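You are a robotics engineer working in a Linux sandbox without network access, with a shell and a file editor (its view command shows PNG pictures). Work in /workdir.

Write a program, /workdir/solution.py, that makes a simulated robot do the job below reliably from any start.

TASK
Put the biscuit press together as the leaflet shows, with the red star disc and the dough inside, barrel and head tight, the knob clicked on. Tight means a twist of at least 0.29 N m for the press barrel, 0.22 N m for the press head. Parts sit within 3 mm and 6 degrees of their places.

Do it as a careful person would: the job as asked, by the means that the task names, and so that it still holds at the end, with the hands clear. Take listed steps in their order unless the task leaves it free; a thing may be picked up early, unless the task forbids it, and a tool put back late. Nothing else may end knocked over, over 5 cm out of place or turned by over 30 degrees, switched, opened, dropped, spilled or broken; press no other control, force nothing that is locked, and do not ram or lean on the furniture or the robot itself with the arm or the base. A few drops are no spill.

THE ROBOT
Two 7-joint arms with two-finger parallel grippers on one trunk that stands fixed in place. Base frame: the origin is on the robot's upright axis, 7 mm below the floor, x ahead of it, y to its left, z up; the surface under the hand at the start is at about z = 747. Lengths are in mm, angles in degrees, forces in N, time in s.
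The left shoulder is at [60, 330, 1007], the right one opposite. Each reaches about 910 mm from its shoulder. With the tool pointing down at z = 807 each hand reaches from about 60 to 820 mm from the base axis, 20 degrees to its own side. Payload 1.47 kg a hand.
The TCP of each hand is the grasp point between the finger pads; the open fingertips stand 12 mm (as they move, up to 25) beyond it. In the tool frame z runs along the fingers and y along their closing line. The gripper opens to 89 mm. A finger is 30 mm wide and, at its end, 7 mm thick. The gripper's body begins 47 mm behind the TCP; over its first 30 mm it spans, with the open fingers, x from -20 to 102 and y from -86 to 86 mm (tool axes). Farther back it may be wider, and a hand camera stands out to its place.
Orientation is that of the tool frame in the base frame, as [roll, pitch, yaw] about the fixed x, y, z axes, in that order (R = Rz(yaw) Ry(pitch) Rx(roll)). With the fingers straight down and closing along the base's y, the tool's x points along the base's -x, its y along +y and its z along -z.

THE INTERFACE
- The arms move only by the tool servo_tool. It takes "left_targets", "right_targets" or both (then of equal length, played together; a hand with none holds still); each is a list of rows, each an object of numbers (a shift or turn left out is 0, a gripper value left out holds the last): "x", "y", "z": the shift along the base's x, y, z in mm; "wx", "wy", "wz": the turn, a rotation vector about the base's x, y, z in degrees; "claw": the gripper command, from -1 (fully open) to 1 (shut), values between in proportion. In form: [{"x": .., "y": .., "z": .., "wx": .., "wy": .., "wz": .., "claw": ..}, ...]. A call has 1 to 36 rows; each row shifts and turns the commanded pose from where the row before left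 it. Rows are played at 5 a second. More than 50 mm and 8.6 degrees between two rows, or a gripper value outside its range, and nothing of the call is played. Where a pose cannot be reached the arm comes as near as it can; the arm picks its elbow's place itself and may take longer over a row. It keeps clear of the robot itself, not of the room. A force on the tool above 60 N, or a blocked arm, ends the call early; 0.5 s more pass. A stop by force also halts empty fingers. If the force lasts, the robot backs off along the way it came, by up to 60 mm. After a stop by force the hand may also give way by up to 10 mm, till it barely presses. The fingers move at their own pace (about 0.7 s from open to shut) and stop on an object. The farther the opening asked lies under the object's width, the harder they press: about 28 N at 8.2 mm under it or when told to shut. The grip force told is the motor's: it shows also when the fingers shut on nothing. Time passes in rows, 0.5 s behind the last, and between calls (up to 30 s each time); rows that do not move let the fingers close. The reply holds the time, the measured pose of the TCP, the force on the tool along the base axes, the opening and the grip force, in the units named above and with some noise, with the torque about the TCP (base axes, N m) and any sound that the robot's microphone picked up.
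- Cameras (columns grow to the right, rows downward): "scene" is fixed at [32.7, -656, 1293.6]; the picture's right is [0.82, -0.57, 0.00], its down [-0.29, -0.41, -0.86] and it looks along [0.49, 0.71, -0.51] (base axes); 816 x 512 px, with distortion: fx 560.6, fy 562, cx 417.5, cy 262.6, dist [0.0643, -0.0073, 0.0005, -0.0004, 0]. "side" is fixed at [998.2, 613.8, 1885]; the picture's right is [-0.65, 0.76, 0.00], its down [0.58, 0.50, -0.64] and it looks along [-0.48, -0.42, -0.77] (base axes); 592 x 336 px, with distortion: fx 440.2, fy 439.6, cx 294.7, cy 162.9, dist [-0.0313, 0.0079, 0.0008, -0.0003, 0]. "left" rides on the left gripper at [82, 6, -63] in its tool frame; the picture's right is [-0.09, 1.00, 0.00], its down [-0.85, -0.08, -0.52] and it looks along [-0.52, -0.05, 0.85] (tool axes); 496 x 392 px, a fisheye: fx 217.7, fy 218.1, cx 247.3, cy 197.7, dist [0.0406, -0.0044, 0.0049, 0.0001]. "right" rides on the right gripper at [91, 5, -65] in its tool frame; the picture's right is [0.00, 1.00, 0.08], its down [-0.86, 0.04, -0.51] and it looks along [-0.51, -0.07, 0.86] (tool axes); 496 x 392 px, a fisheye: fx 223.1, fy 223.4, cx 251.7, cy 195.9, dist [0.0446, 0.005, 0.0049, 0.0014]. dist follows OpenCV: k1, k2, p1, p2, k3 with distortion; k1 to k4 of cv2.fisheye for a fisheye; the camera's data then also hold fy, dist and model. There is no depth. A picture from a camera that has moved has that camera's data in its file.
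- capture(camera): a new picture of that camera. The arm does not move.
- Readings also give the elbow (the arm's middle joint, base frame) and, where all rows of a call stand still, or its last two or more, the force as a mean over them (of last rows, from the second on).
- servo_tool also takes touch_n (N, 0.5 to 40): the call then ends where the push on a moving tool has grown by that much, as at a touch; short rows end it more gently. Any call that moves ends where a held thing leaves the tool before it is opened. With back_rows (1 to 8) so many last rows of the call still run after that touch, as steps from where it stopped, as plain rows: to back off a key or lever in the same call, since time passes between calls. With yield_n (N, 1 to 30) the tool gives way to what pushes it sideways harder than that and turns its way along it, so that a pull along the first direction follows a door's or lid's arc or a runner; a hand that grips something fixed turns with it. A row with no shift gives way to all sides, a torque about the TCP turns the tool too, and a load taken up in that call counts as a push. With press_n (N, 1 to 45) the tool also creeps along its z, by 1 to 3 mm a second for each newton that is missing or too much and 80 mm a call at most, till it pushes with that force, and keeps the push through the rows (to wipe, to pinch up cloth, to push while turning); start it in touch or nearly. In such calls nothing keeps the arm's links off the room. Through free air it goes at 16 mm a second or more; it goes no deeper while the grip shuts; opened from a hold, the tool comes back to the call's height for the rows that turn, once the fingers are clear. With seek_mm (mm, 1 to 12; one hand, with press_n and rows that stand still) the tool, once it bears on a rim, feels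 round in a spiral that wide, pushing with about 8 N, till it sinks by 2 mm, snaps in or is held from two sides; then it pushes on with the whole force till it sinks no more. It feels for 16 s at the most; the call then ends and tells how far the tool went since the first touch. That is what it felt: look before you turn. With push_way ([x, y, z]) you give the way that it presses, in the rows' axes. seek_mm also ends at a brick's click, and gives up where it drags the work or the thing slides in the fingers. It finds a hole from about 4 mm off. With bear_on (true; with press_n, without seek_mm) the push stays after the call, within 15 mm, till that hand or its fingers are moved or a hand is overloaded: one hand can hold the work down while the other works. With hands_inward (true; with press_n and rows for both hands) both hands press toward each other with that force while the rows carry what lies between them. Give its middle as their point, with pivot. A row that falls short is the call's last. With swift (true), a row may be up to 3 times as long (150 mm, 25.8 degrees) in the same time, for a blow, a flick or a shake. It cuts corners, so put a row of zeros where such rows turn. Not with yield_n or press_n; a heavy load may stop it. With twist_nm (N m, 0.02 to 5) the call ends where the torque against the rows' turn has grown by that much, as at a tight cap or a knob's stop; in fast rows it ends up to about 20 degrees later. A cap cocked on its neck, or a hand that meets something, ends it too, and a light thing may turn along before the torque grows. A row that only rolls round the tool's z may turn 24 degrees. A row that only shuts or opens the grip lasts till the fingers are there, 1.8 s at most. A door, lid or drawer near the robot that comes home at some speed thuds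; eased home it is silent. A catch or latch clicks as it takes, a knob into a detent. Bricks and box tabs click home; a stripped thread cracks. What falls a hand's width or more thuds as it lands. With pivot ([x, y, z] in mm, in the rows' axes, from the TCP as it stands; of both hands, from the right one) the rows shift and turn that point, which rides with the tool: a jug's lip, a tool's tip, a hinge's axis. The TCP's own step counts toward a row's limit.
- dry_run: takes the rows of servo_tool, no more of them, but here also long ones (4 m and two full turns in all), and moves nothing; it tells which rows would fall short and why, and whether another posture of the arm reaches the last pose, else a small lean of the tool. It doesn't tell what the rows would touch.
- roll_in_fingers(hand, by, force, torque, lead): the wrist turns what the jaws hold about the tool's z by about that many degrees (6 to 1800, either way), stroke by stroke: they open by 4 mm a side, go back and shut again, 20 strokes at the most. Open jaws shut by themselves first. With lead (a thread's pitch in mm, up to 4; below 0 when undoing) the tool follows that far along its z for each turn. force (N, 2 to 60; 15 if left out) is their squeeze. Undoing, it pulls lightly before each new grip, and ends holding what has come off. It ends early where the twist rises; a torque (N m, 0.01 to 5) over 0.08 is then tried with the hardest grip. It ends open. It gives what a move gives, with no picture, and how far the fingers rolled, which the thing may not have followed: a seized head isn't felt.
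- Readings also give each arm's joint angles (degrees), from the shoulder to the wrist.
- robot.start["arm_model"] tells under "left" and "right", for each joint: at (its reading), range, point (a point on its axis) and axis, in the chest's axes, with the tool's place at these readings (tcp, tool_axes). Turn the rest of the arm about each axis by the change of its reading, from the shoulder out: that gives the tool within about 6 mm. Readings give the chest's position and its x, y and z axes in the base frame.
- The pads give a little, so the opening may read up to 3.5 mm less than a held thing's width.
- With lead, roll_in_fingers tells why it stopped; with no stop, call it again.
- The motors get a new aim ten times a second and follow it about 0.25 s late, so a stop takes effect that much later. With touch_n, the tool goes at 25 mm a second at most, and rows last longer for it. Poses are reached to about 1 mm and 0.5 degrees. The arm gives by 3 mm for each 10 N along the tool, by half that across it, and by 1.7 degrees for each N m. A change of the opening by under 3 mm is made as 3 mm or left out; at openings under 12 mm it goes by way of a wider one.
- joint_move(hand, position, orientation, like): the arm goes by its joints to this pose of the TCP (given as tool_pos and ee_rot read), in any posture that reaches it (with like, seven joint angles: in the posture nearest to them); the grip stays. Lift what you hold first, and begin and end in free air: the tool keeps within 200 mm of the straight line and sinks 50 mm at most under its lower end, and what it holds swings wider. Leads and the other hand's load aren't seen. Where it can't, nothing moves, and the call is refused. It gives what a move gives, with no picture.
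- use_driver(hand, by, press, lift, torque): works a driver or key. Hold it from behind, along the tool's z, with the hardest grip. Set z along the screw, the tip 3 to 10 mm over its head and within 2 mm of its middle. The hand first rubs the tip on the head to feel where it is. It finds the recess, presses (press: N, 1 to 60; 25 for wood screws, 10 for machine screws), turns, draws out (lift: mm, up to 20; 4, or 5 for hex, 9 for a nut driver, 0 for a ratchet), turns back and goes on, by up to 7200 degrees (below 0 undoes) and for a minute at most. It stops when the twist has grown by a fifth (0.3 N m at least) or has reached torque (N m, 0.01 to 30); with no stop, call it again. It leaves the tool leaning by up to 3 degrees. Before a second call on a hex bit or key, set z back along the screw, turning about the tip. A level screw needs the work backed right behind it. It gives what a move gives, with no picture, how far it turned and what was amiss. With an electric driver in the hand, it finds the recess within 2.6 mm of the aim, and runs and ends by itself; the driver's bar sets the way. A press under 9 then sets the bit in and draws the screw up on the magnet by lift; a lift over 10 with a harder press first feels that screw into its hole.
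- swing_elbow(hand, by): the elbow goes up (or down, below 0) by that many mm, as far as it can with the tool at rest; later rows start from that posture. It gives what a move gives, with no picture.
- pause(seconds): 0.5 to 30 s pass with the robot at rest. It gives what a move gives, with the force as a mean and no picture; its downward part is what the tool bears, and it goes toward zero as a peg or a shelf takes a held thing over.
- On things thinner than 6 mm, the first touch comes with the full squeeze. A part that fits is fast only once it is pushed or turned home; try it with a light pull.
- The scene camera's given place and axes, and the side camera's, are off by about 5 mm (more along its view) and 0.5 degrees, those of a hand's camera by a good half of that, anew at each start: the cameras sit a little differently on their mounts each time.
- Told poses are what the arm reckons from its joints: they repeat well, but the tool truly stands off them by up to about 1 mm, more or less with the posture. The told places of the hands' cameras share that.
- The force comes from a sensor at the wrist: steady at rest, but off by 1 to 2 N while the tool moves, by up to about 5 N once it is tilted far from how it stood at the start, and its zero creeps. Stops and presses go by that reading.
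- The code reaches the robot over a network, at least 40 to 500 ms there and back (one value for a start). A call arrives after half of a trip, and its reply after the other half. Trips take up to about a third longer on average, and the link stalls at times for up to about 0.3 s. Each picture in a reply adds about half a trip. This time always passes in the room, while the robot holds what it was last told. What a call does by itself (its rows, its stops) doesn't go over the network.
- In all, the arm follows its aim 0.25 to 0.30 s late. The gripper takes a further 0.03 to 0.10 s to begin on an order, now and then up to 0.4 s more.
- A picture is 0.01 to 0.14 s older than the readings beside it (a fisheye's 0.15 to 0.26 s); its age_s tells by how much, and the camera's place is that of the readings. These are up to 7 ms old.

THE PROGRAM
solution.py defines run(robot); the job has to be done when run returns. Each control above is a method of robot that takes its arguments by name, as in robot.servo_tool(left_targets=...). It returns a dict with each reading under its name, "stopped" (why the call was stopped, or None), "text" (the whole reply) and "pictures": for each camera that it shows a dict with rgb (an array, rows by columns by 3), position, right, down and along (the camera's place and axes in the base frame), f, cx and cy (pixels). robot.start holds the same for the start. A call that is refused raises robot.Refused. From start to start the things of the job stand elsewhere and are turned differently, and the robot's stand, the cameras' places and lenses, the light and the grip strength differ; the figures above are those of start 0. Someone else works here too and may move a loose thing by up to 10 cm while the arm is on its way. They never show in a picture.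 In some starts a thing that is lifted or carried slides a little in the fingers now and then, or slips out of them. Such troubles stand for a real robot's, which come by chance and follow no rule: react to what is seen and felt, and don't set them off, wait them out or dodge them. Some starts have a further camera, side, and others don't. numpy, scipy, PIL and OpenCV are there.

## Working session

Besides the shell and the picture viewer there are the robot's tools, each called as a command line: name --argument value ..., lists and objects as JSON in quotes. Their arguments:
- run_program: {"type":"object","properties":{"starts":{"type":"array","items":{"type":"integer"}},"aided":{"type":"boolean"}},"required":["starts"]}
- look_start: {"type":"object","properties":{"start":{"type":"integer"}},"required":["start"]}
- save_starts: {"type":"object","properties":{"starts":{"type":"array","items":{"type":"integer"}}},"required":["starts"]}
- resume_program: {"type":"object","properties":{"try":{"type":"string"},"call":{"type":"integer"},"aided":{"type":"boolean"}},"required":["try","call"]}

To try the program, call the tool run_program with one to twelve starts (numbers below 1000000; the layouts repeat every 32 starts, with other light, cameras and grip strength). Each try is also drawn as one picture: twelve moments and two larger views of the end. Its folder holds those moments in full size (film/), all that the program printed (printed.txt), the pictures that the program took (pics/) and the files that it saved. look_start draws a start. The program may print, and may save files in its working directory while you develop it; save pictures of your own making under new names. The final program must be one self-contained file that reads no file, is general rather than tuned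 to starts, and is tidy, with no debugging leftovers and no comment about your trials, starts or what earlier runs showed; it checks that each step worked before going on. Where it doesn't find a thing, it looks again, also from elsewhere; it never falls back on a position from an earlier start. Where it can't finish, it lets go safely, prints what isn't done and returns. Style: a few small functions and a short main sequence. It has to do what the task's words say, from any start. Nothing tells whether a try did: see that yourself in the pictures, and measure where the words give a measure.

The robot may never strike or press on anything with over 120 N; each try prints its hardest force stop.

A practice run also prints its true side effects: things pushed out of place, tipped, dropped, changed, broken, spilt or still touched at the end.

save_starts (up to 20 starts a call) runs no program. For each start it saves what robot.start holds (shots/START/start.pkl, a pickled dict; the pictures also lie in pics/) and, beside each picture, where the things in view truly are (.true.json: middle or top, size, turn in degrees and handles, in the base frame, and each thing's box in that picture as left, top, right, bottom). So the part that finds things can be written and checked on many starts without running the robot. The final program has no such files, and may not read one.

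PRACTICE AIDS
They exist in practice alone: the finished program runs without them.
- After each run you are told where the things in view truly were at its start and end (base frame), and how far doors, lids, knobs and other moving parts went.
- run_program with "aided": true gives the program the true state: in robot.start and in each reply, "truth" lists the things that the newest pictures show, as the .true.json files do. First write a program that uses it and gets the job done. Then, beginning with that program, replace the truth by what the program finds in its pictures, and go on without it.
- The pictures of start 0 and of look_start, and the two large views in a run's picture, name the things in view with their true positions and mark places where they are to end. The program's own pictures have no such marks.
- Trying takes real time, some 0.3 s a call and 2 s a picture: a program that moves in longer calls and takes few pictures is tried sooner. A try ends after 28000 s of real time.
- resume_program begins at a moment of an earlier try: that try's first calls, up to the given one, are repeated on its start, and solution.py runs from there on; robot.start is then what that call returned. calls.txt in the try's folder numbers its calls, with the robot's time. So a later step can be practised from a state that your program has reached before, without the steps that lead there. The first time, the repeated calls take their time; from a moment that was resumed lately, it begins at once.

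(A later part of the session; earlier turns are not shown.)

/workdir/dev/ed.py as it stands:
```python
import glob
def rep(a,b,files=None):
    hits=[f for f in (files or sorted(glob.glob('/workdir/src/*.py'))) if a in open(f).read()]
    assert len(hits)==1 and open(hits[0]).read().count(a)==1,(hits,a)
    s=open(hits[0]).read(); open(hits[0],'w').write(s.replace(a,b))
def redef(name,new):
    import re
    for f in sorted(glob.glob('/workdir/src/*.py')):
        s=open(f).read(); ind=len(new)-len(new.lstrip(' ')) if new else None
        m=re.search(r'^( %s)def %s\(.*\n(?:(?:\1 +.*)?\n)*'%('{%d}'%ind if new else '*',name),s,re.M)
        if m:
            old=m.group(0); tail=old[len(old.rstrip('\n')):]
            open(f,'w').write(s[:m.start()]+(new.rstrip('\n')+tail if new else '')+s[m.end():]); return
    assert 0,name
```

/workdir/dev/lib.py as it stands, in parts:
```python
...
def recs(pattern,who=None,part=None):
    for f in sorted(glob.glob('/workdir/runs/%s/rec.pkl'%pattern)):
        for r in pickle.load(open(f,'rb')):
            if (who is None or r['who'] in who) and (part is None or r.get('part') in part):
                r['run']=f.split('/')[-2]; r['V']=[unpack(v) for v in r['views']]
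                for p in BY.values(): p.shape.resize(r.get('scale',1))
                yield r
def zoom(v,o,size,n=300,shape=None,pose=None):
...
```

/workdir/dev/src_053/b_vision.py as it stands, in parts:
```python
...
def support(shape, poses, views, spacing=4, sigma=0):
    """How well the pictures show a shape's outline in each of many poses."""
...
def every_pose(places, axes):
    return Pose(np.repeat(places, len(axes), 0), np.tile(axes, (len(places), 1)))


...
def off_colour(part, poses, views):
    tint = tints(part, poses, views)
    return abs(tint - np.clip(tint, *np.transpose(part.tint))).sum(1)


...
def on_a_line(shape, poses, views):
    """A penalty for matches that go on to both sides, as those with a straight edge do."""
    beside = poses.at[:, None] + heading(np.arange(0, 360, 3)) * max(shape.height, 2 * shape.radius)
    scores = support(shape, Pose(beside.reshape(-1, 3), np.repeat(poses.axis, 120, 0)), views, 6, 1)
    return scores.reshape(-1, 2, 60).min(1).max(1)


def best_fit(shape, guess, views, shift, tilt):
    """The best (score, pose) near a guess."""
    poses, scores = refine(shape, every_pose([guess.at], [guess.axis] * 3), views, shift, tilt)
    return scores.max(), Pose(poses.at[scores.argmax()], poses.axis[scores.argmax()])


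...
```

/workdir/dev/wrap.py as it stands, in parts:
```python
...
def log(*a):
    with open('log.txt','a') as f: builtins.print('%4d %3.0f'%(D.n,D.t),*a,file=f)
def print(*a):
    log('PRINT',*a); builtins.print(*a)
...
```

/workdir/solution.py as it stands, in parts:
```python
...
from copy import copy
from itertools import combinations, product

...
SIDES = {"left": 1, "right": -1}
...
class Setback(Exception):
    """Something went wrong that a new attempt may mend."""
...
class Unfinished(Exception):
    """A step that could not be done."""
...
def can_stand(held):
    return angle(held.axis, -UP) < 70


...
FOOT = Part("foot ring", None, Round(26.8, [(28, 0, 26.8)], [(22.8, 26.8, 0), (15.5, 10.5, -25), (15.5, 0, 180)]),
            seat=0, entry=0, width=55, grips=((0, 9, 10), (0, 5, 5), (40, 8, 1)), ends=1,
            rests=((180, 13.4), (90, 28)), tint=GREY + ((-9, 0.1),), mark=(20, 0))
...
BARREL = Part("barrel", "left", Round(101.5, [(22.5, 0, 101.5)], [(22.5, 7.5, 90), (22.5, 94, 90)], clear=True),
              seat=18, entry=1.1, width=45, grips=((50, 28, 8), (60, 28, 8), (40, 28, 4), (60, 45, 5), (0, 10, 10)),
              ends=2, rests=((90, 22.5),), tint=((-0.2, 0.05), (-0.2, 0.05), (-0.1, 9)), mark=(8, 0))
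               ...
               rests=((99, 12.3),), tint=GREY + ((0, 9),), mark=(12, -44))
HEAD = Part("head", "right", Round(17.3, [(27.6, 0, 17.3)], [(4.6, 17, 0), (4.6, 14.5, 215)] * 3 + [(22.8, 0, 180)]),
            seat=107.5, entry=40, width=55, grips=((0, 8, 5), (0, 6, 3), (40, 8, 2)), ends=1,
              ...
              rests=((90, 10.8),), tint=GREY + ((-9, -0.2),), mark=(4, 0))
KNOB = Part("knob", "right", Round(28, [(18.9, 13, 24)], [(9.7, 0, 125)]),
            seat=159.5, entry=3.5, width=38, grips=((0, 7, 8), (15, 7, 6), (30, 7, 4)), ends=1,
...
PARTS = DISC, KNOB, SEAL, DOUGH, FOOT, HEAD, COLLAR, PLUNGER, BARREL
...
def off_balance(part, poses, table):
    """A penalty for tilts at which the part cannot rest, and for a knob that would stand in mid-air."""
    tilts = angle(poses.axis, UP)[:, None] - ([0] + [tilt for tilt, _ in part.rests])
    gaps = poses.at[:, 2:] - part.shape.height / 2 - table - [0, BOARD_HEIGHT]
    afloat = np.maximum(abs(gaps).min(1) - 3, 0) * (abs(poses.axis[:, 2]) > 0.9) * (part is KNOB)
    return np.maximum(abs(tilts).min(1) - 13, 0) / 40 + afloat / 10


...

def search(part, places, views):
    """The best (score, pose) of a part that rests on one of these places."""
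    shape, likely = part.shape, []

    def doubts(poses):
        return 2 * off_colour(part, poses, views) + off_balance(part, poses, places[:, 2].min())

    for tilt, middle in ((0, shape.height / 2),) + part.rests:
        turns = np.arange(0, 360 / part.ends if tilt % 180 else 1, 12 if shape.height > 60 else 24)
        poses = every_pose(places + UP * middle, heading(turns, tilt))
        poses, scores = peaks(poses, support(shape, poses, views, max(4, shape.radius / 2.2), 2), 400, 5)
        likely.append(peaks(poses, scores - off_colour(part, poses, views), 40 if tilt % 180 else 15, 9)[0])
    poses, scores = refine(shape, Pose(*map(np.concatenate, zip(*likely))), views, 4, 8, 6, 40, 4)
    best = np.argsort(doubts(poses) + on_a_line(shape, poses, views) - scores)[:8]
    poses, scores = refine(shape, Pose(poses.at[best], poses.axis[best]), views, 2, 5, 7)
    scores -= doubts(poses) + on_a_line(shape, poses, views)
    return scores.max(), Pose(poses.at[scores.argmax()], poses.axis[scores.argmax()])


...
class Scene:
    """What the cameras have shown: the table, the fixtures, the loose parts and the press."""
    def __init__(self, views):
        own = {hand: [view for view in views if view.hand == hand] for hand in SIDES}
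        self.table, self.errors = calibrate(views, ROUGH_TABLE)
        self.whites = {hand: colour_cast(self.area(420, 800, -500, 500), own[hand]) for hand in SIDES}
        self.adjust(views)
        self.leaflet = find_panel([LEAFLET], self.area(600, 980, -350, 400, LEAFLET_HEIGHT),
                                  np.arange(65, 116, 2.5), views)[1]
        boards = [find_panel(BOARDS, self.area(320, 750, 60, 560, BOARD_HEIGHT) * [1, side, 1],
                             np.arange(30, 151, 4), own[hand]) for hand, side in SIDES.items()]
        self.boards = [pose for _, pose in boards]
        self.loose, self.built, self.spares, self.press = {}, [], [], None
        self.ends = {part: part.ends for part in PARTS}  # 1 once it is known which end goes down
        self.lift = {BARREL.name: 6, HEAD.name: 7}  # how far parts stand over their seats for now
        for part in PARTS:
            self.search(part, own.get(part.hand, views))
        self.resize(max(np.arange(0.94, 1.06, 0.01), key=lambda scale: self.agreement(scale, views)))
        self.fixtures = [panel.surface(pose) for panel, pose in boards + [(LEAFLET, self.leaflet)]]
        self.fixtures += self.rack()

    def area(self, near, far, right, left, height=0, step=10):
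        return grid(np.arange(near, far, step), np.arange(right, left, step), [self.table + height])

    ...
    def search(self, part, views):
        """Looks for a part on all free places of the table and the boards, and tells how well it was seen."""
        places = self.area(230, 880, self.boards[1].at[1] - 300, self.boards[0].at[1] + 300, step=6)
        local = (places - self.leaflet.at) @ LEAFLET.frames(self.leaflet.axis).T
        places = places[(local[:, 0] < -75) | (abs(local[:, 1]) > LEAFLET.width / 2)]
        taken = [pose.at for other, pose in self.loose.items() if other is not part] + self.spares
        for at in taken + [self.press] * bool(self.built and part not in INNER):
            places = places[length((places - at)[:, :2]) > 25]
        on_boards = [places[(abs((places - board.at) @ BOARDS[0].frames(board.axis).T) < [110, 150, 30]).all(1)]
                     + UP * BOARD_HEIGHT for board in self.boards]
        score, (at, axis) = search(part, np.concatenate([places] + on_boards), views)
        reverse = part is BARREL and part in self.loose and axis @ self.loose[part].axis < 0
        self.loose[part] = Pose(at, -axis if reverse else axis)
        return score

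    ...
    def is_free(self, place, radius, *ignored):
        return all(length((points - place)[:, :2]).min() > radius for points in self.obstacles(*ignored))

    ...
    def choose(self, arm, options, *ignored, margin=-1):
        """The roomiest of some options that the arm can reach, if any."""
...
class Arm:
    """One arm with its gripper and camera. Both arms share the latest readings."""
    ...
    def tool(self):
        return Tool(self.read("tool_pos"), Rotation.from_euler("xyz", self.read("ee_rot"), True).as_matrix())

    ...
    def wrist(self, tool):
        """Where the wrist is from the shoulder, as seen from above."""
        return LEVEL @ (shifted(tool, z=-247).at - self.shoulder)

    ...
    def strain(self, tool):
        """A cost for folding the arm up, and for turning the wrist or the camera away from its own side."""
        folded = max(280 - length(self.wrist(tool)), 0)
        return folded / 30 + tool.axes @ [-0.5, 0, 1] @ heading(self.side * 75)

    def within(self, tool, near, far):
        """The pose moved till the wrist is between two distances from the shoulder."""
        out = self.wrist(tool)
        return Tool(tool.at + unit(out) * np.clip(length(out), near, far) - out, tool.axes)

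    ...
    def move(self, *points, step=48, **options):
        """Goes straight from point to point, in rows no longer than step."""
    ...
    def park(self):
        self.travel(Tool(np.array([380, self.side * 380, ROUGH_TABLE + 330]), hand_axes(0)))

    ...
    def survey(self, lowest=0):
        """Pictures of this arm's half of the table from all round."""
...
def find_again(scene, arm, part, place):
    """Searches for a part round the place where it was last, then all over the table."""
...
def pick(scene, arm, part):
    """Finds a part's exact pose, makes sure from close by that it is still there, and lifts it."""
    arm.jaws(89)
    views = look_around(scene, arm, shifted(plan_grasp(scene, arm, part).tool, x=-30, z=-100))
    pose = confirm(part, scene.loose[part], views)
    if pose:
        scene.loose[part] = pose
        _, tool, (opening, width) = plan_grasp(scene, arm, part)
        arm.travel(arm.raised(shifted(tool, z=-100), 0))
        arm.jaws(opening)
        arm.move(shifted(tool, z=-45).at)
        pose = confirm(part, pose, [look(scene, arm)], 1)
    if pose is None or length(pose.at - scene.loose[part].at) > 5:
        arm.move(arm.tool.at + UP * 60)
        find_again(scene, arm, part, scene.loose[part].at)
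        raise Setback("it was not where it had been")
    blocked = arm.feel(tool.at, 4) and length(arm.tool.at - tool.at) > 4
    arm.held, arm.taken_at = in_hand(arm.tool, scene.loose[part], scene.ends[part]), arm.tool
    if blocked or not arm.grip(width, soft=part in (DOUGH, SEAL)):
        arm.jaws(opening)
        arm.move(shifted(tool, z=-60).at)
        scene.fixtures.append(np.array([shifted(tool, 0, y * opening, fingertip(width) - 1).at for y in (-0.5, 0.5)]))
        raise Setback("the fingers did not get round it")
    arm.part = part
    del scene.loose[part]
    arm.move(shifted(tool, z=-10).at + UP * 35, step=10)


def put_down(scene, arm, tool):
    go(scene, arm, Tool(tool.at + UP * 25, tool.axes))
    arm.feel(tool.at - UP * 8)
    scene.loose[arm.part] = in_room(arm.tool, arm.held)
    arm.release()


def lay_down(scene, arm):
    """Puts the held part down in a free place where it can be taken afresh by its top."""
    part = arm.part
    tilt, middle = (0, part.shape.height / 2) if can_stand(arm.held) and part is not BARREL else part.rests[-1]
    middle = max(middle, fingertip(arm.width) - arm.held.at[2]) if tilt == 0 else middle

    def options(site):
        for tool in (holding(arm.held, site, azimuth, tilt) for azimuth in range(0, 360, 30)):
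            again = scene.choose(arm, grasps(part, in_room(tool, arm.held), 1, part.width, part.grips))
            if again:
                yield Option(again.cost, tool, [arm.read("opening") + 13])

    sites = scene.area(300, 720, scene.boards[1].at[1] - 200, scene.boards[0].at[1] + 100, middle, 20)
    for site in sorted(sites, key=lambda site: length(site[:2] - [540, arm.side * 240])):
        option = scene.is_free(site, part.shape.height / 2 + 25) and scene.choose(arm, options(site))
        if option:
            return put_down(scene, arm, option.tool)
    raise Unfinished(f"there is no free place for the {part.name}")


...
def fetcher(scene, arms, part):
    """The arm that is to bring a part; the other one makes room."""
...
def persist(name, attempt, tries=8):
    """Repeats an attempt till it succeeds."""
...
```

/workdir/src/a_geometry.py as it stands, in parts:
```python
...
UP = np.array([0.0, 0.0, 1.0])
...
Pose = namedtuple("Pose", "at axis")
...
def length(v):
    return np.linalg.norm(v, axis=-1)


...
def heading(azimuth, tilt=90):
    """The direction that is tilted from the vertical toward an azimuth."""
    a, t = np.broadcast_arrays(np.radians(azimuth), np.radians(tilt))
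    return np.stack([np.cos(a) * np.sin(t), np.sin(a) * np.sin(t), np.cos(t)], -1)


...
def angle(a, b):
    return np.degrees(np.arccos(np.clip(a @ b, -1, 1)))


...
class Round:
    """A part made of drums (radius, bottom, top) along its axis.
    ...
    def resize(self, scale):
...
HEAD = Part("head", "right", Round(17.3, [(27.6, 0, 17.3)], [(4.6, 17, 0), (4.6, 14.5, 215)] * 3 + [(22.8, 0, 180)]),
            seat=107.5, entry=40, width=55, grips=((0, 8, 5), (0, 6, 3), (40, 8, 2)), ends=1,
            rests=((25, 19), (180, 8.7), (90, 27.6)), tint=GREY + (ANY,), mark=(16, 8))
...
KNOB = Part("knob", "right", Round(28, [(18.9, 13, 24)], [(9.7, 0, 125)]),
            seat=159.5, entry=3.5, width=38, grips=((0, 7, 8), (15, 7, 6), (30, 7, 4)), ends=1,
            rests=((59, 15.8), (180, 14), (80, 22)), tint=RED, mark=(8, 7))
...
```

```bash
cd /workdir && tail -n +11 runs/055_start84/log.txt | cut -c1-220; tail -n +11 runs/055_start66/log.txt | cut -c1-190 | grep -v "out of reach" | head -90
```

```text
  55  99 ===== knob 1
  55  99   choose plan_grasp cost 13.7 [ 609.1 -322.3  768.8] x [-0.4  0.5  0.8] z [-0.5  0.6 -0.6] [53. 37.] gaps [ 0.7 30.  30. ]
  58 137      servo right [594.7, -422.1, 927.3] F [-0.7, 0.6, 0.5]  {'right hand out of reach, approached as far as the arm can': 'row 4 (row 4: the arm is stretched; short by 5.0 mm and 0.0 degrees)'}
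  61 141      servo right [595.2, -422.2, 926.0] F [-0.3, 0.1, -0.1]  {'right hand out of reach, approached as far as the arm can': 'row 1 (row 1: the arm is stretched; short by 43.0 mm and 0.0 degrees)'}
  63 142   see pick knob s 0.61 oc 0.00 d [-1.3 -1.8  7.6] err [-1.5 -1.4  5.5] tilt 180/180
  63 142   choose plan_grasp cost 5.5 [ 606.8 -332.5  768.8] x [-0.1  0.6  0.8] z [-0.2  0.8 -0.6] [53. 37.] gaps [ 2. 30. 30.]
  70 155   see pick knob s 0.74 oc 0.00 d [ 1.9  1.3 -2.4] err [ 0.4 -0.1  3.1] tilt 180/180
  71 160   feel False  short [ 0.8  0.2 -0.1]
  72 162   grip True 37.0 37.4 27.1
  73 164   choose lay_down cost 3.8 [ 545.  -315.1  777.6] x [ 0.4 -0.6 -0.7] z [-0.4  0.6 -0.7] [50.4] gaps [10.4 23.  30. ]
  74 168      servo right [585.2, -331.0, 807.9] F [-0.2, -0.1, -0.3] row 12 (right hand): the held thing left the tool 
  75 170 PRINT knob: it slipped from the fingers
  75 170  File "solution.py", line 1524, in <lambda> | File "solution.py", line 1503, in right_up | File "solution.py", line 1143, in fetcher | KeyError: Part(name='knob', hand='right', shape=<<run_path>.Round object at 
  75 170 END real 158
  54  83 ===== head 0
  54  83   choose plan_grasp cost 12.8 [ 451.1 -296.7  780.6] x [ 0.5 -0.4  0.8] z [ 0.6 -0.5 -0.7] [63.3 56.3] gaps [-1.   8.6 20.5]
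  63 126   see pick head s 0.48 oc 0.00 d [-0.4 -0.7  0.7] err [-1.2  0.8  0.6] tilt 180/0
  63 126   choose plan_grasp cost 11.5 [ 455.1 -311.9  787.4] x [0.4 0.4 0.8] z [ 0.6  0.6 -0.6] [72.3 56.3] gaps [ 2.4 17.2 23.9]
  70 141   see pick head s 0.42 oc 0.00 d [ 2.4 -1.  -1.4] err [ 1.1 -0.2 -0.8] tilt 180/0
  71 145   feel False  short [-0.2 -0.   0.8]
  72 146   grip True 56.3 56.5 27.2
  73 148   choose lay_down cost 19.0 [ 530.7 -125.3  781.2] x [-0.4  0.7 -0.6] z [ 0.3 -0.5 -0.8] [69.5] gaps [ 1.7 11.8 20.5]
  75 161   feel True  short [ 0.3 -0.1  8.9] held err [0.3 0.5 0.8] 90
  77 164 PRINT head: laid down
  78 166   choose plan_grasp cost 13.1 [ 545.4 -157.   786.1] x [-0.5  0.5  0.7] z [-0.2  0.7 -0.6] [63.1 56.1] gaps [2.5 3.1 7. ]
  86 177   see pick head s 0.52 oc 0.00 d [1.2 6.8 0.8] err [-2.6  5.3  1.7] tilt 103/90
  86 177   choose plan_grasp cost 0.6 [ 541.  -134.1  792.4] x [-0.6  0.8 -0. ] z [ 0. -0. -1.] [72.3 56.3] gaps [11.8 15.1 24.6]
  93 188   see pick head s 0.37 oc 0.00 d [ 1.8 -2.   0.2] err [-0.8  3.3  1.8] tilt 99/90
  94 192   feel False  short [-0.4 -0.2  0.4]
  95 194   grip True 56.3 57.1 27.8
  96 196   choose lay_down cost 5.3 [ 542.4 -165.5  790.5] x [ 0.5 -0.8 -0.3] z [-0.1  0.2 -1. ] [70.1] gaps [ 4.3  7.1 23.2]
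  99 209   feel True  short [ 1.   0.5 10. ] held err [ 3.  -3.8  1. ] 103
 101 212 PRINT head: laid down
 102 213   choose plan_grasp cost 4.5 [ 533.1 -146.9  787.8] x [ 0.3 -0.6  0.8] z [ 0.4 -0.7 -0.6] [72.1 56.1] gaps [14.7 16.8 20.9]
 110 224   see pick head s 0.40 oc 0.00 d [ 0.6 -7.5 -5.7] err [-5.3 21.7 16.3] tilt 117/180
 110 224   choose plan_grasp cost 0.4 [ 540.5 -164.9  786.7] x [ 0.3 -0.9  0.2] z [ 0.1 -0.2 -1. ] [72.3 56.3] gaps [ 6.   6.7 16.9]
 117 235   UNSEEN pick head s -0.05 oc 0.00 d [0. 0. 0.] err [-16.3 -45.3  16.3] tilt 117/180
 134 258   SEARCH head 4 0.73 [ 557.4 -121.8  754.7] [-0.6  1.2  1.7] tilt 176/180
 134 258 PRINT head: it was not where it had been
 134 258   choose plan_grasp cost 12.2 [ 551.4 -118.5  773. ] x [ 0.5 -0.3  0.8] z [ 0.7 -0.4 -0.6] [72.3 56.3] gaps [ 2.2 13.4 19.1]
 142 274   see pick head s 0.68 oc 0.00 d [-1.   0.  -0.4] err [-1.6  1.3  1.3] tilt 180/180
 142 274   choose plan_grasp cost 12.1 [ 549.4 -125.7  772.1] x [0.5 0.3 0.8] z [ 0.7  0.4 -0.6] [72.3 56.3] gaps [ 1.9 11.6 12.7]
 149 288   see pick head s 0.76 oc 0.00 d [-0.4 -1.4  1.1] err [-2.  -0.1  2.4] tilt 180/180
 150 293   feel False  short [0.3 0.4 0.2]
 151 294   grip True 56.3 56.1 27.7
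 152 296   choose lay_down cost 20.1 [ 531.  -125.8  780.6] x [-0.4  0.7 -0.6] z [ 0.3 -0.5 -0.8] [69.1] gaps [ 1.1 11.1 20.4]
 155 311   feel True  short [0.  0.6 7.5] held err [-1.1  2.2  0.5] 90
 157 314 PRINT head: laid down
 158 316   choose plan_grasp cost 13.4 [ 545.1 -156.3  784.8] x [-0.5  0.5  0.7] z [-0.2  0.7 -0.6] [63.1 56.1] gaps [2.7 2.7 5.7]
 166 329   UNSEEN pick head s -0.16 oc 0.00 d [0. 0. 0.] err [-38.1 -19.8  -0.5] tilt 90/90
 183 356   SEARCH head 4 0.64 [455.  210.2 766.5] [-123.   331.2   -6.5] tilt 32/90
 238 443   SEARCH head 20 0.57 [608.7 131.6 757.7] [ 30.7 252.6 -15.3] tilt 86/90
 238 443 PRINT head: it was not where it had been
 238 443 PRINT 5 attempts failed
 254 483   SEARCH head 4 0.61 [621.4 105.3 776.4] [ 43.4 226.3   3.4] tilt 95/90
 254 483 ===== head 1
 254 483   choose plan_grasp cost 5.2 [604.4 106.5 787.7] x [ 0.6 -0.   0.8] z [ 0.8 -0.1 -0.6] [72.1 56.1] gaps [ 3.6 17.5 30. ]
 262 498   see pick head s 0.97 oc 0.00 d [-7.8  0.  -7.1] err [ 35.6 226.4  -3.7] tilt 121/90
 262 498   choose plan_grasp cost 7.3 [608.7 105.7 786.4] x [ 1.  -0.1  0.3] z [ 0.3 -0.  -1. ] [72.3 56.3] gaps [-1.2 15.9 30. ]
 269 509   UNSEEN pick head s -0.03 oc 0.00 d [0. 0. 0.] err [ 35.6 226.4  -3.7] tilt 121/90
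 287 534   SEARCH head 4 0.54 [243.2 191.2 777.3] [-334.8  312.2    4.3] tilt 32/90
 341 620   SEARCH head 20 0.53 [607.6 131.3 765.4] [ 29.6 252.3  -7.6] tilt 87/90
 341 620 PRINT head: it was not where it had been
 341 620   choose plan_grasp cost 2.9 [602.  131.8 782.2] x [-0.9  0.1 -0.3] z [ 0.3 -0.  -0.9] [72.3 56.3] gaps [ 1.4 11.4 30. ]
 349 651   see pick head s 0.55 oc 0.00 d [ 0.3 -1.5  6.8] err [ 29.9 250.8  -0.8] tilt 61/90
 349 651   choose plan_grasp cost 0.6 [595.5 130.7 784.8] x [-0.7  0.1 -0.7] z [ 0.7 -0.1 -0.7] [72.3 56.3] gaps [ 7.6 13.4 30. ]
 356 662   UNSEEN pick head s 0.08 oc 0.00 d [0. 0. 0.] err [ 29.9 250.8  -0.8] tilt 61/90
 374 691   SEARCH head 4 0.57 [244.3 195.  778.7] [-333.7  316.     5.7] tilt 32/90
 429 778   SEARCH head 20 0.52 [406.2 419.4 778. ] [-171.8  540.4    5. ] tilt 105/90
 429 778 PRINT head: it was not where it had been
 429 778   choose plan_grasp cost 25.5 [397.7 420.7 793.5] x [0.2 1.  0. ] z [ 0.5 -0.1 -0.9] [63.3 56.3] gaps [-1.5 -0.6  8.4]
 437 804   UNSEEN pick head s -0.05 oc 0.18 d [0. 0. 0.] err [-171.8  540.4    5. ] tilt 105/90
 454 828   SEARCH head 4 0.43 [235.7 455.1 757.6] [-342.3  576.1  -15.4] tilt 42/90
 508 913   SEARCH head 20 0.48 [608.5 136.1 776.6] [ 30.5 257.1   3.6] tilt 88/90
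 508 913 PRINT head: it was not where it had been
 508 913   choose plan_grasp cost 0.8 [603.4 136.5 793.6] x [-1.   0.1 -0.3] z [ 0.3 -0.  -1. ] [72.3 56.3] gaps [ 5.2 23.  30. ]
 518 944   see pick head s 1.04 oc 0.00 d [ 4.3  4.3 -3.2] err [ 34.9 261.4   0.4] tilt 57/90
 518 944   choose plan_grasp cost 1.0 [599.6 141.3 785.2] x [-0.7  0.  -0.7] z [ 0.7 -0.1 -0.7] [72.3 56.3] gaps [ 6.   6.9 30. ]
 525 955   UNSEEN pick head s 0.14 oc 0.00 d [0. 0. 0.] err [ 34.9 261.4   0.4] tilt 57/90
 543 984   SEARCH head 4 0.54 [606.  129.2 769.1] [ 28.  250.2  -3.9] tilt 83/90
 543 984 PRINT head: it was not where it had been
 543 984   choose plan_grasp cost 0.9 [599.4 129.8 785.6] x [-0.9  0.1 -0.4] z [ 0.4 -0.  -0.9] [72.3 56.3] gaps [ 5.  14.4 30. ]
 551 1002   see pick head s 0.54 oc 0.00 d [0.5 1.3 2.9] err [ 28.4 251.5  -1. ] tilt 58/90
 551 1002   choose plan_grasp cost 0.8 [593.4 131.8 784. ] x [-0.7  0.1 -0.7] z [ 0.7 -0.1 -0.7] [72.3 56.3] gaps [ 6.8  9.1 30. ]
 558 1012   UNSEEN pick head s 0.04 oc 0.00 d [0. 0. 0.] err [ 28.4 251.5  -1. ] tilt 58/90
 576 1040   SEARCH head 4 0.65 [621.6 107.5 774.3] [ 43.6 228.5   1.3] tilt 95/90
 576 1040 PRINT head: it was not where it had been
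 576 1040 PRINT 5 attempts failed
 592 1067   SEARCH head 4 0.58 [226.2 200.7 767.2] [-351.8  321.7   -5.8] tilt 32/90
 646 1152   SEARCH head 20 0.49 [608.2 138.3 773.8] [ 30.2 259.3   0.8] tilt 88/90
 646 1152 ===== foot ring 0
 646 1152   choose plan_grasp cost 8.1 [478.9  21.5 770.3] x [ 0.1 -0.6  0.8] z [ 0.2 -0.8 -0.6] [73.1 57.1] gaps [-0.  15.7 30. ]
 654 1182   see pick foot ring s 0.49 oc 0.00 d [ 0.6 -2.3 -8.7] err [ 0.4 -1.7 -6.8] tilt 180/0
 670 1209   SEARCH foot ring 4 0.76 [481.4   6.2 758. ] [-0.6 -0.8  0. ] tilt 1/0
 670 1209 PRINT foot ring: there was no room to take it
 670 1209   choose plan_grasp cost 0.3 [481.8   6.2 774.5] x [ 1.  0. -0.] z [-0.  0. -1.] [72.1 56.1] gaps [ 6.8 30.  30. ]
 677 1220   see pick foot ring s 0.79 oc 0.00 d [ 0.3 -0.3  1.3] err [-0.3 -1.1  1.4] tilt 0/0
 677 1220   choose plan_grasp cost -0.4 [481.7   5.9 775.8] x [0.3 1.  0. ] z [ 0.  0. -1.] [72.1 56.1] gaps [ 8.6 30.  30. ]
 684 1231   see pick foot ring s 0.93 oc 0.00 d [1.1 1.8 1.8] err [0.8 0.8 3.1] tilt 0/0
 685 1236   feel False  short [-0.5  0.4 -0. ]
 686 1238   grip True 56.1 57.5 27.5
 687 1240   choose lay_down cost -0.2 [540.2 238.7 775.5] x [ 0.9  0.5 -0. ] z [-0. -0. -1.] [70.5] gaps [11.6 12.5 13. ]
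 689 1249   feel True  short [ 0.7 -0.   9.2] held err [-0.3 -0.5  2.3] 0
 708 1275   SEARCH foot ring 4 0.82 [541.1 238.3 758.2] [ 0.1 -0.7  0.2] tilt 1/0
```

```bash
cd /workdir/dev && cat show.py mont.py && cat > t10.py <<'E'
from lib import *
ims=[]
for r in recs('055_start84'):
    if r['who']=='pick':
        for v in r['V']: ims.append(zoom(v,r['true'],70,300,KNOB.shape,Pose(r['true'],-UP)))
for r in recs('054_start57',['pick'],['knob']):
    if len(r['V'])==2: ims.append(zoom(r['V'][0],r['true'],70,300,KNOB.shape,Pose(r['true'],UP)))
for r in recs('055_start66'):
    if r.get('n') in (86,93,142,183):
        for v in r['V'][:2+(r['n']==183)]: ims.append(zoom(v,r['true'],100,300,*((HEAD.shape,Pose(*r['result'])) if r.get('result') else ())))
cv2.imwrite('../v/s.png',np.vstack([np.hstack(ims[i:i+4]) for i in range(0,12,4)]))
E
python t10.py
```

```text
from lib import *
ims=[]
for a in sys.argv[1:]:
    run,ns=a.split(':'); ns=[int(x) for x in ns.split(',')]
    for r in recs(run):
        if r.get('n') in ns and 'guess' in r:
            p=BY[r['part']]; pose=Pose(*(r['result'] or r['guess']))
            for v in r['V']:
                ims.append(zoom(v,pose.at,max(p.shape.height*1.4,p.shape.radius*3.5,50),300,p.shape,pose)); cv2.putText(ims[-1],'%s %d %s'%(r['run'][4:],r['n'],r['who']),(3,12),0,.45,(0,255,255),1)
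mont(ims,'/workdir/v/s.png',min(5,len(ims)))
import cv2,numpy as np,sys
def mont(files,out,cols=3,scale=1.0,labels=True):
    ims=[]
    for f in files:
        im=cv2.imread(f) if isinstance(f,str) else f
        if scale!=1: im=cv2.resize(im,None,fx=scale,fy=scale,interpolation=cv2.INTER_CUBIC if scale>1 else cv2.INTER_AREA)
        if labels and isinstance(f,str): cv2.putText(im,'/'.join(f.split('/')[-3:]),(3,12),0,0.45,(0,255,255),1)
        ims.append(im)
    h=max(i.shape[0] for i in ims);w=max(i.shape[1] for i in ims)
    rows=(len(ims)+cols-1)//cols
    M=np.zeros((rows*h,cols*w,3),np.uint8)
    for k,i in enumerate(ims): M[k//cols*h:k//cols*h+i.shape[0],k%cols*w:k%cols*w+i.shape[1]]=i
    cv2.imwrite(out,M)
if __name__=='__main__':
    mont(sys.argv[4:],sys.argv[1],int(sys.argv[2]),float(sys.argv[3]))
```

View /workdir/v/s.png

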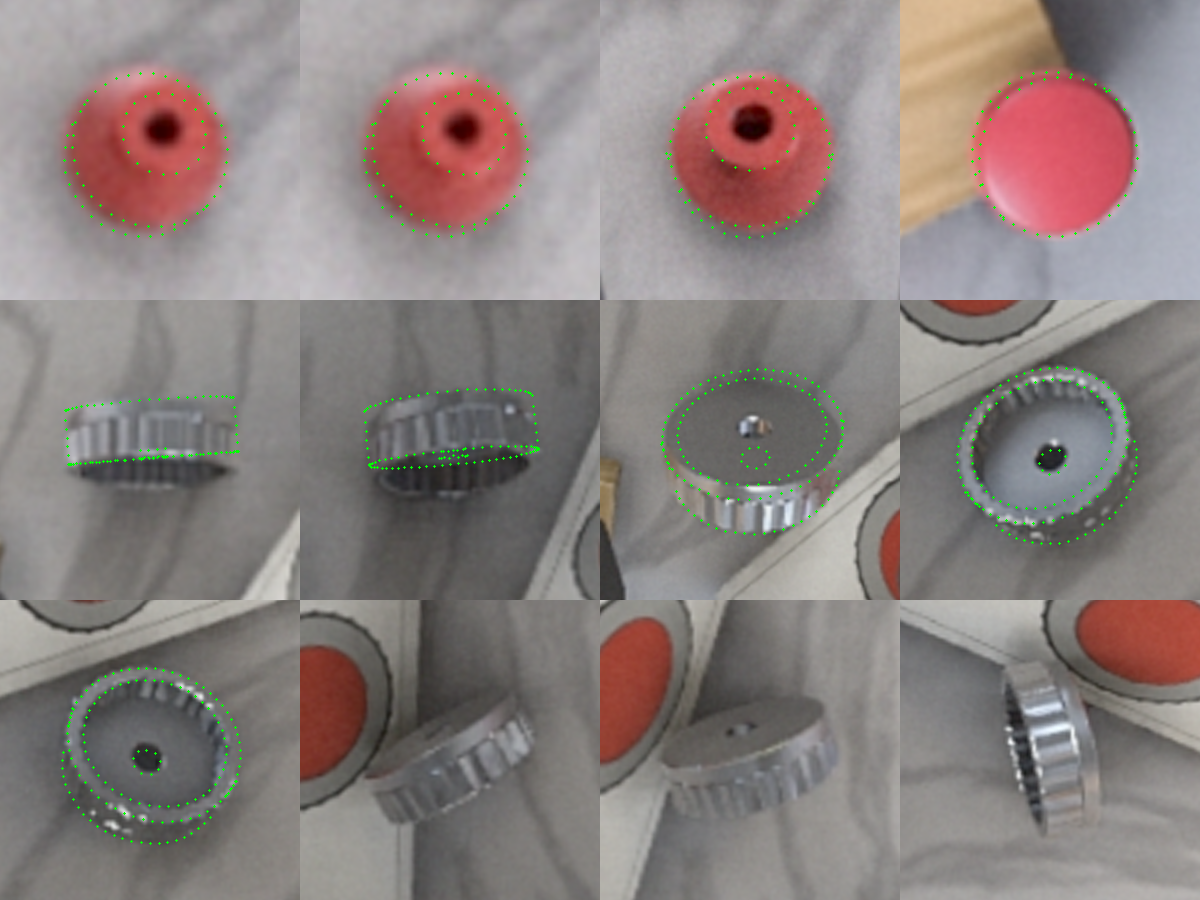

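```bash
cd /workdir/dev && cat > t11.py <<'E'
from lib import *
def K(rims,drums=[(18.9,13,24)]): return KNOB._replace(shape=Round(28,drums,rims))
ks=[KNOB,K([(9.7,0,125)]+[(4.4,0,180)]*3),K([(9.7,0,125)]+[(4.4,0,180)]*3,[(18.5,14,23)])]
for r in list(recs('05[45]_start84',['pick'],['knob']))+list(recs('047_start52',['pick','check_hold','is_seated'],['knob']))+list(recs('054_start[57]*',['pick','check_hold','is_seated'],['knob'])):
    line='%s %s %d t%d'%(r['run'][-2:],r['who'][:5],len(r['V']),r['tilt'])
    for k in ks:
        k.shape.resize(r['scale']); s,p=best_fit(k.shape,Pose(*r['guess']),r['V'],2.5,5 if 10<r['tilt']<170 else 0); line+=' | %.2f %.1f %+.1f'%(s,length((p.at-r['true'])[:2]),(p.at-r['true'])[2])
    print(line)
def H(rims,drums=[(27.6,0,17.3)]): return HEAD._replace(shape=Round(17.3,drums,rims))
hs=[HEAD,H([(4.6,17,0),(4.6,13,180)]*3+[(22.8,0,180)]),H([(4.6,17,0),(4.6,13,180)]*3+[(22.8,0,180),(27,12.5,90)],[(27,0,17.3)]),H([(4.6,17,0),(4.6,13,180)]*3+[(22.8,0,180)],[(27,0,17.3)])]
for r in recs('055_start66',['pick','search'],['head']):
    if r['n']>240: continue
    line='%s %s %d t%d'%(r['n'],r['who'][:5],len(r['V']),r['tilt'])
    for k in hs:
        k.shape.resize(r['scale']); P=every_pose([r['true']],heading(np.arange(0,360,10),r['tilt'])); i=support(k.shape,P,r['V'],3,1).argmax()
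        s,p=best_fit(k.shape,Pose(P.at[i],P.axis[i]),r['V'],1.5,3); s2,_=best_fit(k.shape,Pose(p.at,-p.axis),r['V'],2.5,3)
        line+=' | %.2f f%.2f %.1f %+.1f t%.0f'%(s,s2,length((p.at-r['true'])[:2]),(p.at-r['true'])[2],angle(p.axis,UP))
    print(line,'line %.2f oc %.2f'%(on_a_line(k.shape,Pose(p.at[None],p.axis[None]),r['V'])[0],off_colour(k,Pose(p.at[None],p.axis[None]),r['V'])[0]))
E
python t11.py
```

```text
84 pick 2 t180 | 0.53 1.9 +5.6 | 0.70 1.4 +4.1 | 0.70 1.5 +5.2
84 pick 1 t180 | 0.85 1.0 +2.3 | 1.04 1.1 +2.0 | 1.03 0.8 +5.7
84 pick 2 t180 | 0.61 2.5 +7.2 | 0.74 1.8 +5.8 | 0.75 4.1 +12.0
84 pick 1 t180 | 0.74 0.4 +3.3 | 0.92 0.8 +4.3 | 0.95 1.6 +6.9
52 pick 2 t60 | 0.96 0.8 +0.3 | 0.96 0.6 +0.3 | 0.90 1.1 -0.8
52 pick 1 t60 | 0.86 1.1 +2.2 | 0.86 1.0 +1.9 | 0.88 2.2 +6.9
52 check 1 t8 | 0.68 7.6 +4.3 | 0.68 7.5 +4.2 | 0.53 10.1 +6.3
52 pick 2 t0 | 0.95 1.4 -0.3 | 0.95 1.3 -0.1 | 0.87 1.5 +1.2
52 pick 1 t0 | 0.93 1.1 -0.4 | 0.93 1.1 -0.4 | 0.93 3.4 +4.3
52 check 1 t0 | 0.68 0.9 +0.3 | 0.67 0.9 +0.5 | 0.68 5.0 +5.0
52 is_se 2 t0 | 0.87 1.3 -0.4 | 0.87 1.4 -0.3 | 0.77 1.7 +1.4
52 is_se 2 t0 | 0.89 0.9 -0.6 | 0.89 0.9 -0.6 | 0.77 1.3 +1.4
57 pick 2 t0 | 0.87 0.5 -0.3 | 0.87 0.5 -0.3 | 0.84 0.6 +1.4
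57 pick 1 t0 | 0.84 0.5 -0.0 | 0.84 0.6 -0.2 | 0.82 2.7 +4.7
57 check 1 t1 | 0.61 1.8 +0.7 | 0.61 1.8 +0.7 | 0.61 4.9 +4.6
57 is_se 2 t0 | 0.87 0.1 +0.2 | 0.87 0.2 +0.3 | 0.81 0.5 +1.7
57 is_se 2 t0 | 0.92 0.6 -0.6 | 0.92 0.6 -0.6 | 0.81 0.6 +0.5
71 pick 2 t0 | 0.69 0.4 +0.2 | 0.69 0.4 -0.0 | 0.68 0.6 +1.5
71 pick 1 t0 | 0.72 1.4 -0.5 | 0.72 1.4 -0.5 | 0.72 1.4 +4.1
71 check 1 t0 | 0.54 0.3 +1.4 | 0.54 0.2 +1.6 | 0.53 4.3 +5.8
71 is_se 2 t0 | 0.78 0.8 +0.4 | 0.78 0.8 +0.4 | 0.72 0.4 +1.4
71 is_se 2 t0 | 0.87 0.6 +1.3 | 0.87 0.6 +1.2 | 0.85 0.2 +2.4
74 pick 2 t0 | 0.77 0.9 -1.8 | 0.77 0.9 -1.8 | 0.75 1.1 +0.6
74 pick 1 t0 | 0.77 1.3 -2.0 | 0.77 1.3 -1.8 | 0.77 2.4 +2.6
74 check 1 t0 | 0.63 1.7 -1.0 | 0.63 1.6 -0.8 | 0.65 3.7 +3.7
74 is_se 2 t0 | 0.91 1.0 -1.0 | 0.91 1.0 -1.1 | 0.83 0.5 +0.4
74 is_se 2 t0 | 0.90 1.0 -0.4 | 0.90 0.9 -0.5 | 0.88 1.4 +1.2
63 pick 2 t0 | 0.94 f0.48 1.0 -0.2 t2 | 0.94 f0.47 1.0 -0.1 t2 | 0.80 f0.45 1.8 +1.3 t0 | 0.91 f0.47 1.6 +0.9 t3 line 0.08 oc 0.00
70 pick 1 t0 | 0.87 f0.49 0.8 -0.7 t7 | 0.87 f0.54 0.6 -0.2 t6 | 0.87 f0.49 0.8 +1.9 t6 | 0.86 f0.55 0.8 +2.4 t6 line 0.06 oc 0.00
86 pick 2 t90 | 0.56 f0.48 1.1 +1.6 t88 | 0.51 f0.46 1.3 +1.5 t88 | 0.49 f0.38 1.2 +1.8 t88 | 0.52 f0.48 1.1 +1.6 t87 line -0.06 oc 0.00
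93 pick 1 t90 | 0.64 f0.46 0.7 +1.1 t92 | 0.66 f0.47 0.5 +0.4 t91 | 0.57 f0.35 1.3 +2.0 t91 | 0.65 f0.47 1.5 +2.3 t91 line 0.03 oc 0.00
110 pick 2 t180 | 0.67 f0.48 1.3 +0.6 t176 | 0.71 f0.49 1.5 +0.2 t177 | 0.61 f0.48 2.0 +0.5 t175 | 0.66 f0.44 1.8 +0.4 t175 line 0.02 oc 0.00
117 pick 1 t180 | 0.77 f0.74 2.0 +1.3 t177 | 0.83 f0.74 1.0 +2.6 t178 | 0.78 f0.68 0.8 +3.1 t177 | 0.87 f0.75 0.8 +3.5 t177 line 0.06 oc 0.00
134 searc 4 t180 | 0.77 f0.63 1.5 +1.5 t176 | 0.79 f0.66 1.4 +1.4 t178 | 0.70 f0.59 1.6 +0.8 t177 | 0.75 f0.68 1.5 +1.1 t176 line 0.04 oc 0.00
142 pick 2 t180 | 0.73 f0.62 1.2 +0.2 t176 | 0.78 f0.60 1.5 +0.2 t177 | 0.68 f0.49 1.6 +0.1 t175 | 0.75 f0.65 1.6 +0.3 t175 line 0.06 oc 0.00
149 pick 1 t180 | 0.81 f0.68 1.3 +1.0 t173 | 0.80 f0.68 1.6 +1.0 t175 | 0.82 f0.70 2.1 +3.0 t173 | 0.82 f0.72 1.9 +2.7 t174 line 0.05 oc 0.00
166 pick 2 t90 | 0.49 f0.43 2.2 +0.4 t90 | 0.48 f0.42 2.1 +0.3 t90 | 0.41 f0.40 2.2 +1.2 t91 | 0.49 f0.42 2.2 +1.3 t89 line -0.05 oc 0.00
183 searc 4 t90 | 0.56 f0.60 0.8 +1.5 t91 | 0.58 f0.52 0.7 +0.8 t89 | 0.55 f0.39 0.5 +1.4 t89 | 0.58 f0.52 0.5 +1.2 t89 line -0.03 oc 0.00
238 searc 20 t90 | 0.58 f0.54 0.9 +0.7 t89 | 0.56 f0.52 1.1 -0.0 t90 | 0.52 f0.39 0.6 +1.4 t89 | 0.56 f0.53 0.6 +1.4 t89 line -0.06 oc 0.00
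```

```bash
cd /workdir/dev && cat > p11.py <<'E'
from ed import *
rep("[(9.7, 0, 125)]),","[(9.7, 0, 125)] + [(4.4, 0, 180)] * 3),")
rep("(4.6, 14.5, 215)] * 3","(4.6, 13, 180)] * 3")
rep('''        """A cost for folding the arm up, and for turning the wrist or the camera away from its own side."""
        folded = max(280 - length(self.wrist(tool)), 0)
        return folded / 30 + tool.axes''','''        """A cost for folding or stretching the arm, and for turning the wrist or the camera away from its own side."""
        return length(self.within(tool, 280, 540).at - tool.at) / 25 + tool.axes''')
rep('''def search(part, places, views):
    """The best (score, pose) of a part that rests on one of these places."""''','''def search(part, places, views, missed):
    """The best (score, pose) of a part that rests on one of these places; those where it was missed count less."""''')
rep('''        return 2 * off_colour(part, poses, views) + off_balance(part, poses, places[:, 2].min())
''','''        misses = sum(length(poses.at - at) < 30 for at in missed)
        return 2 * off_colour(part, poses, views) + off_balance(part, poses, places[:, 2].min()) + 0.07 * misses
''')
rep("np.concatenate([places] + on_boards), views)","np.concatenate([places] + on_boards), views, self.missed[part])")
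rep("        self.lift = {BARREL.name","        self.missed = {part: [] for part in PARTS}  # where a closer look did not show it\n        self.lift = {BARREL.name")
rep('''        arm.move(arm.tool.at + UP * 60)
        find_again(''','''        arm.move(arm.tool.at + UP * 60)
        scene.missed[part].append(scene.loose[part].at)
        find_again(''')
rep('''    sites = scene.area(300, 720, scene.boards[1].at[1] - 200, scene.boards[0].at[1] + 100, middle, 20)
    for site in sorted(sites, key=lambda site: length(site[:2] - [540, arm.side * 240])):
        option = scene.is_free(site, part.shape.height / 2 + 25) and scene.choose(arm, options(site))
        if option:
            return put_down(scene, arm, option.tool)
    raise Unfinished(f"there is no free place for the {part.name}")
''','''    sites = scene.area(300, 720, scene.boards[1].at[1] - 200, scene.boards[0].at[1] + 100, middle, 25)
    ways = (scene.choose(arm, options(site)) for site in sorted(sites, key=lambda at: length(at[:2] - [540, arm.side * 240]))
            if scene.is_free(site, max(part.shape.height / 2, part.shape.radius) + 25))
    nearest = list(islice(filter(None, ways), 6))
    if not nearest:
        raise Unfinished(f"there is no free place for the {part.name}")
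    put_down(scene, arm, min(nearest, key=lambda way: way.cost).tool)
''')
rep("import combinations, product","import combinations, islice, product")
E
python p11.py && cat > b6.py <<'E'

def right_up(scene, arms, part):
    arm = fetcher(scene, arms, part)
    try:
        if not arm.part:
            pick(scene, arm, part)
        ok = can_stand(arm.held)
        lay_down(scene, arm)
    except Slipped:
        scene.loose[part] = Pose(arm.tool.at, UP); find_again(scene, arm, part, arm.tool.at); raise
    if not ok: raise Setback("laid down")
def mirror(scene, part):
    h, drums, rims = part.shape.nominal
    part.shape.nominal = h, [(r, h - t, h - b) for r, b, t in drums], [(r, h - z, 180 - f) for r, z, f in rims]
    part.shape.resize(scene.scale)
    at, axis = scene.loose[part]; scene.loose[part] = Pose(at, -axis)
def _run(robot):
    readings = dict(robot.start)
    arms = {hand: Arm(robot, hand, readings) for hand in SIDES}
    left, right = arms.values()
    left.other, right.other = right, left
    right.park()
    scene = Scene(left.survey() + right.survey())
    for part in KNOB, FOOT, HEAD:
        for k in range(2):
            if k == 0:
                if scene.loose[part].axis[2] < 0.8: continue
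                if part is KNOB: break
                mirror(scene, part)
            log('=====', part.name, k)
            try: persist(part.name, lambda: right_up(scene, arms, part), 5)
            except Unfinished as e: print(e)
            if k == 0: mirror(scene, part)
            arm = fetcher(scene, arms, part)
            find_again(scene, arm, part, scene.loose[part].at)
E
cd .. && cat src/*.py dev/wrap.py dev/b6.py > solution.py && python -c "import solution"
```

```text
(no output)
```

run_program --starts '[84,57]' --aided true

```text
start 84: the program ran to its end; ended at 1403 s after 663 calls; force stops 0; side effects: none; picture: runs/056_start84/film.png
truly, at the start (base frame, mm): press foot ring middle [531.0, 170.0, 756.0], turned 99.0 degrees; star disc middle [430.0, 431.0, 774.0], turned 78.0 degrees; sealing ring middle [520.0, 417.0, 772.0], turned -72.0 degrees; dough log middle [392.0, 297.0, 768.0], turned -59.0 degrees; plunger middle [505.0, -109.0, 808.0], turned 96.0 degrees; stop collar middle [664.0, -130.0, 750.0], turned 40.0 degrees; press barrel middle [509.0, 315.0, 764.0], turned -164.0 degrees; press head middle [346.0, -163.0, 766.0], turned -139.0 degrees; plunger knob middle [604.0, -315.0, 756.0], turned -91.0 degrees; diamond disc middle [445.0, 377.0, 774.0], turned -72.0 degrees; plunger stand middle [474.0, -168.0, 755.0], turned -87.0 degrees; flower disc middle [409.0, 485.0, 774.0], turned -72.0 degrees; disc stand middle [510.0, 458.0, 757.0], turned -72.0 degrees
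truly, at the end (base frame, mm): press foot ring middle [493.0, -362.0, 769.0], turned -54.0 degrees; star disc middle [430.0, 431.0, 774.0], turned 78.0 degrees; sealing ring middle [520.0, 417.0, 772.0], turned -72.0 degrees; dough log middle [392.0, 297.0, 768.0], turned -59.0 degrees; plunger middle [505.0, -109.0, 808.0], turned 95.0 degrees; stop collar middle [664.0, -130.0, 750.0], turned 40.0 degrees; press barrel middle [509.0, 315.0, 764.0], turned -164.0 degrees; press head middle [575.0, -368.0, 751.0], turned 154.0 degrees; plunger knob middle [521.0, -319.0, 756.0], turned 54.0 degrees; diamond disc middle [445.0, 377.0, 774.0], turned -72.0 degrees; plunger stand middle [474.0, -168.0, 755.0], turned -87.0 degrees; flower disc middle [409.0, 485.0, 774.0], turned -72.0 degrees; disc stand middle [510.0, 458.0, 757.0], turned -72.0 degrees
knob: laid down
knob: it was not where it had been
foot ring: the arm cannot go there (it found no way there; nothing moved)
foot ring: the arm cannot go there (it found no way there; nothing moved)
foot ring: the arm cannot go there (it found no way there; nothing moved)
foot ring: the arm cannot go there (it found no way there; nothing moved)
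foot ring: it slipped from the fingers
5 attempts failed
foot ring: there was no room to take it
foot ring: there was no room to take it
foot ring: there was no room to take it
foot ring: there was no room to take it
foot ring: there was no room to take it
5 attempts failed
head: the fingers did not get round it
head: it slipped from the fingers
head: it was not where it had been
head: it was not where it had been
head: laid down
head: it was not where it had been

start 57: the program ran to its end; ended at 647 s after 283 calls; force stops 0; side effects: press head is still touched; picture: runs/056_start57/film.png
truly, at the start (base frame, mm): press foot ring middle [407.0, -39.0, 757.0], turned 74.0 degrees; star disc middle [456.0, 386.0, 774.0], turned 40.0 degrees; sealing ring middle [524.0, 317.0, 773.0], turned -104.0 degrees; dough log middle [611.0, 390.0, 785.0], turned -144.0 degrees; plunger middle [440.0, -265.0, 808.0], turned 130.0 degrees; stop collar middle [632.0, -355.0, 752.0], turned -52.0 degrees; press barrel middle [708.0, 378.0, 775.0], turned -68.0 degrees; press head middle [594.0, -238.0, 767.0], turned -6.0 degrees; plunger knob middle [370.0, -310.0, 773.0], turned 30.0 degrees; plunger stand middle [502.0, -261.0, 756.0], turned -101.0 degrees; diamond disc middle [442.0, 327.0, 774.0], turned -104.0 degrees; flower disc middle [469.0, 439.0, 774.0], turned -104.0 degrees; disc stand middle [540.0, 363.0, 759.0], turned -104.0 degrees
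truly, at the end (base frame, mm): press foot ring middle [550.0, -111.0, 757.0], turned 39.0 degrees; star disc middle [456.0, 386.0, 774.0], turned 40.0 degrees; sealing ring middle [524.0, 317.0, 773.0], turned -104.0 degrees; dough log middle [611.0, 390.0, 785.0], turned -144.0 degrees; plunger middle [440.0, -265.0, 808.0], turned 130.0 degrees; stop collar middle [632.0, -355.0, 752.0], turned -52.0 degrees; press barrel middle [708.0, 378.0, 775.0], turned -68.0 degrees; press head middle [570.0, -211.0, 987.0], turned 77.0 degrees; plunger knob middle [370.0, -310.0, 773.0], turned 30.0 degrees; plunger stand middle [502.0, -261.0, 756.0], turned -101.0 degrees; diamond disc middle [442.0, 327.0, 774.0], turned -104.0 degrees; flower disc middle [469.0, 439.0, 774.0], turned -104.0 degrees; disc stand middle [540.0, 363.0, 759.0], turned -104.0 degrees; biscuit press leaflet middle [860.0, 65.0, 877.0], turned -92.0 degrees
foot ring: laid down
foot ring: it was not where it had been
head: laid down
head: the arm cannot go there (it found no way there; nothing moved)
head: the arm cannot go there (it found no way there; nothing moved)
head: the arm cannot go there (it found no way there; nothing moved)
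head: the arm cannot go there (it found no way there; nothing moved)
head: the arm cannot go there (it found no way there; nothing moved)
5 attempts failed
CRASH KeyError: Part(name='head', hand='right', shape=<<run_path>.Round object at 0x7ff82d55f020>, seat=107.5, entry=40, width=55, grips=((0, 8, 5), (0, 6, 3), (40, 8, 2)), ends=1, rests=((25, 19), (180, 8.7), (90, 27.6)), tint=((-0.2, 0.15), (-0.2, 0.15), (-9, 9)), mark=(16, 8))
```

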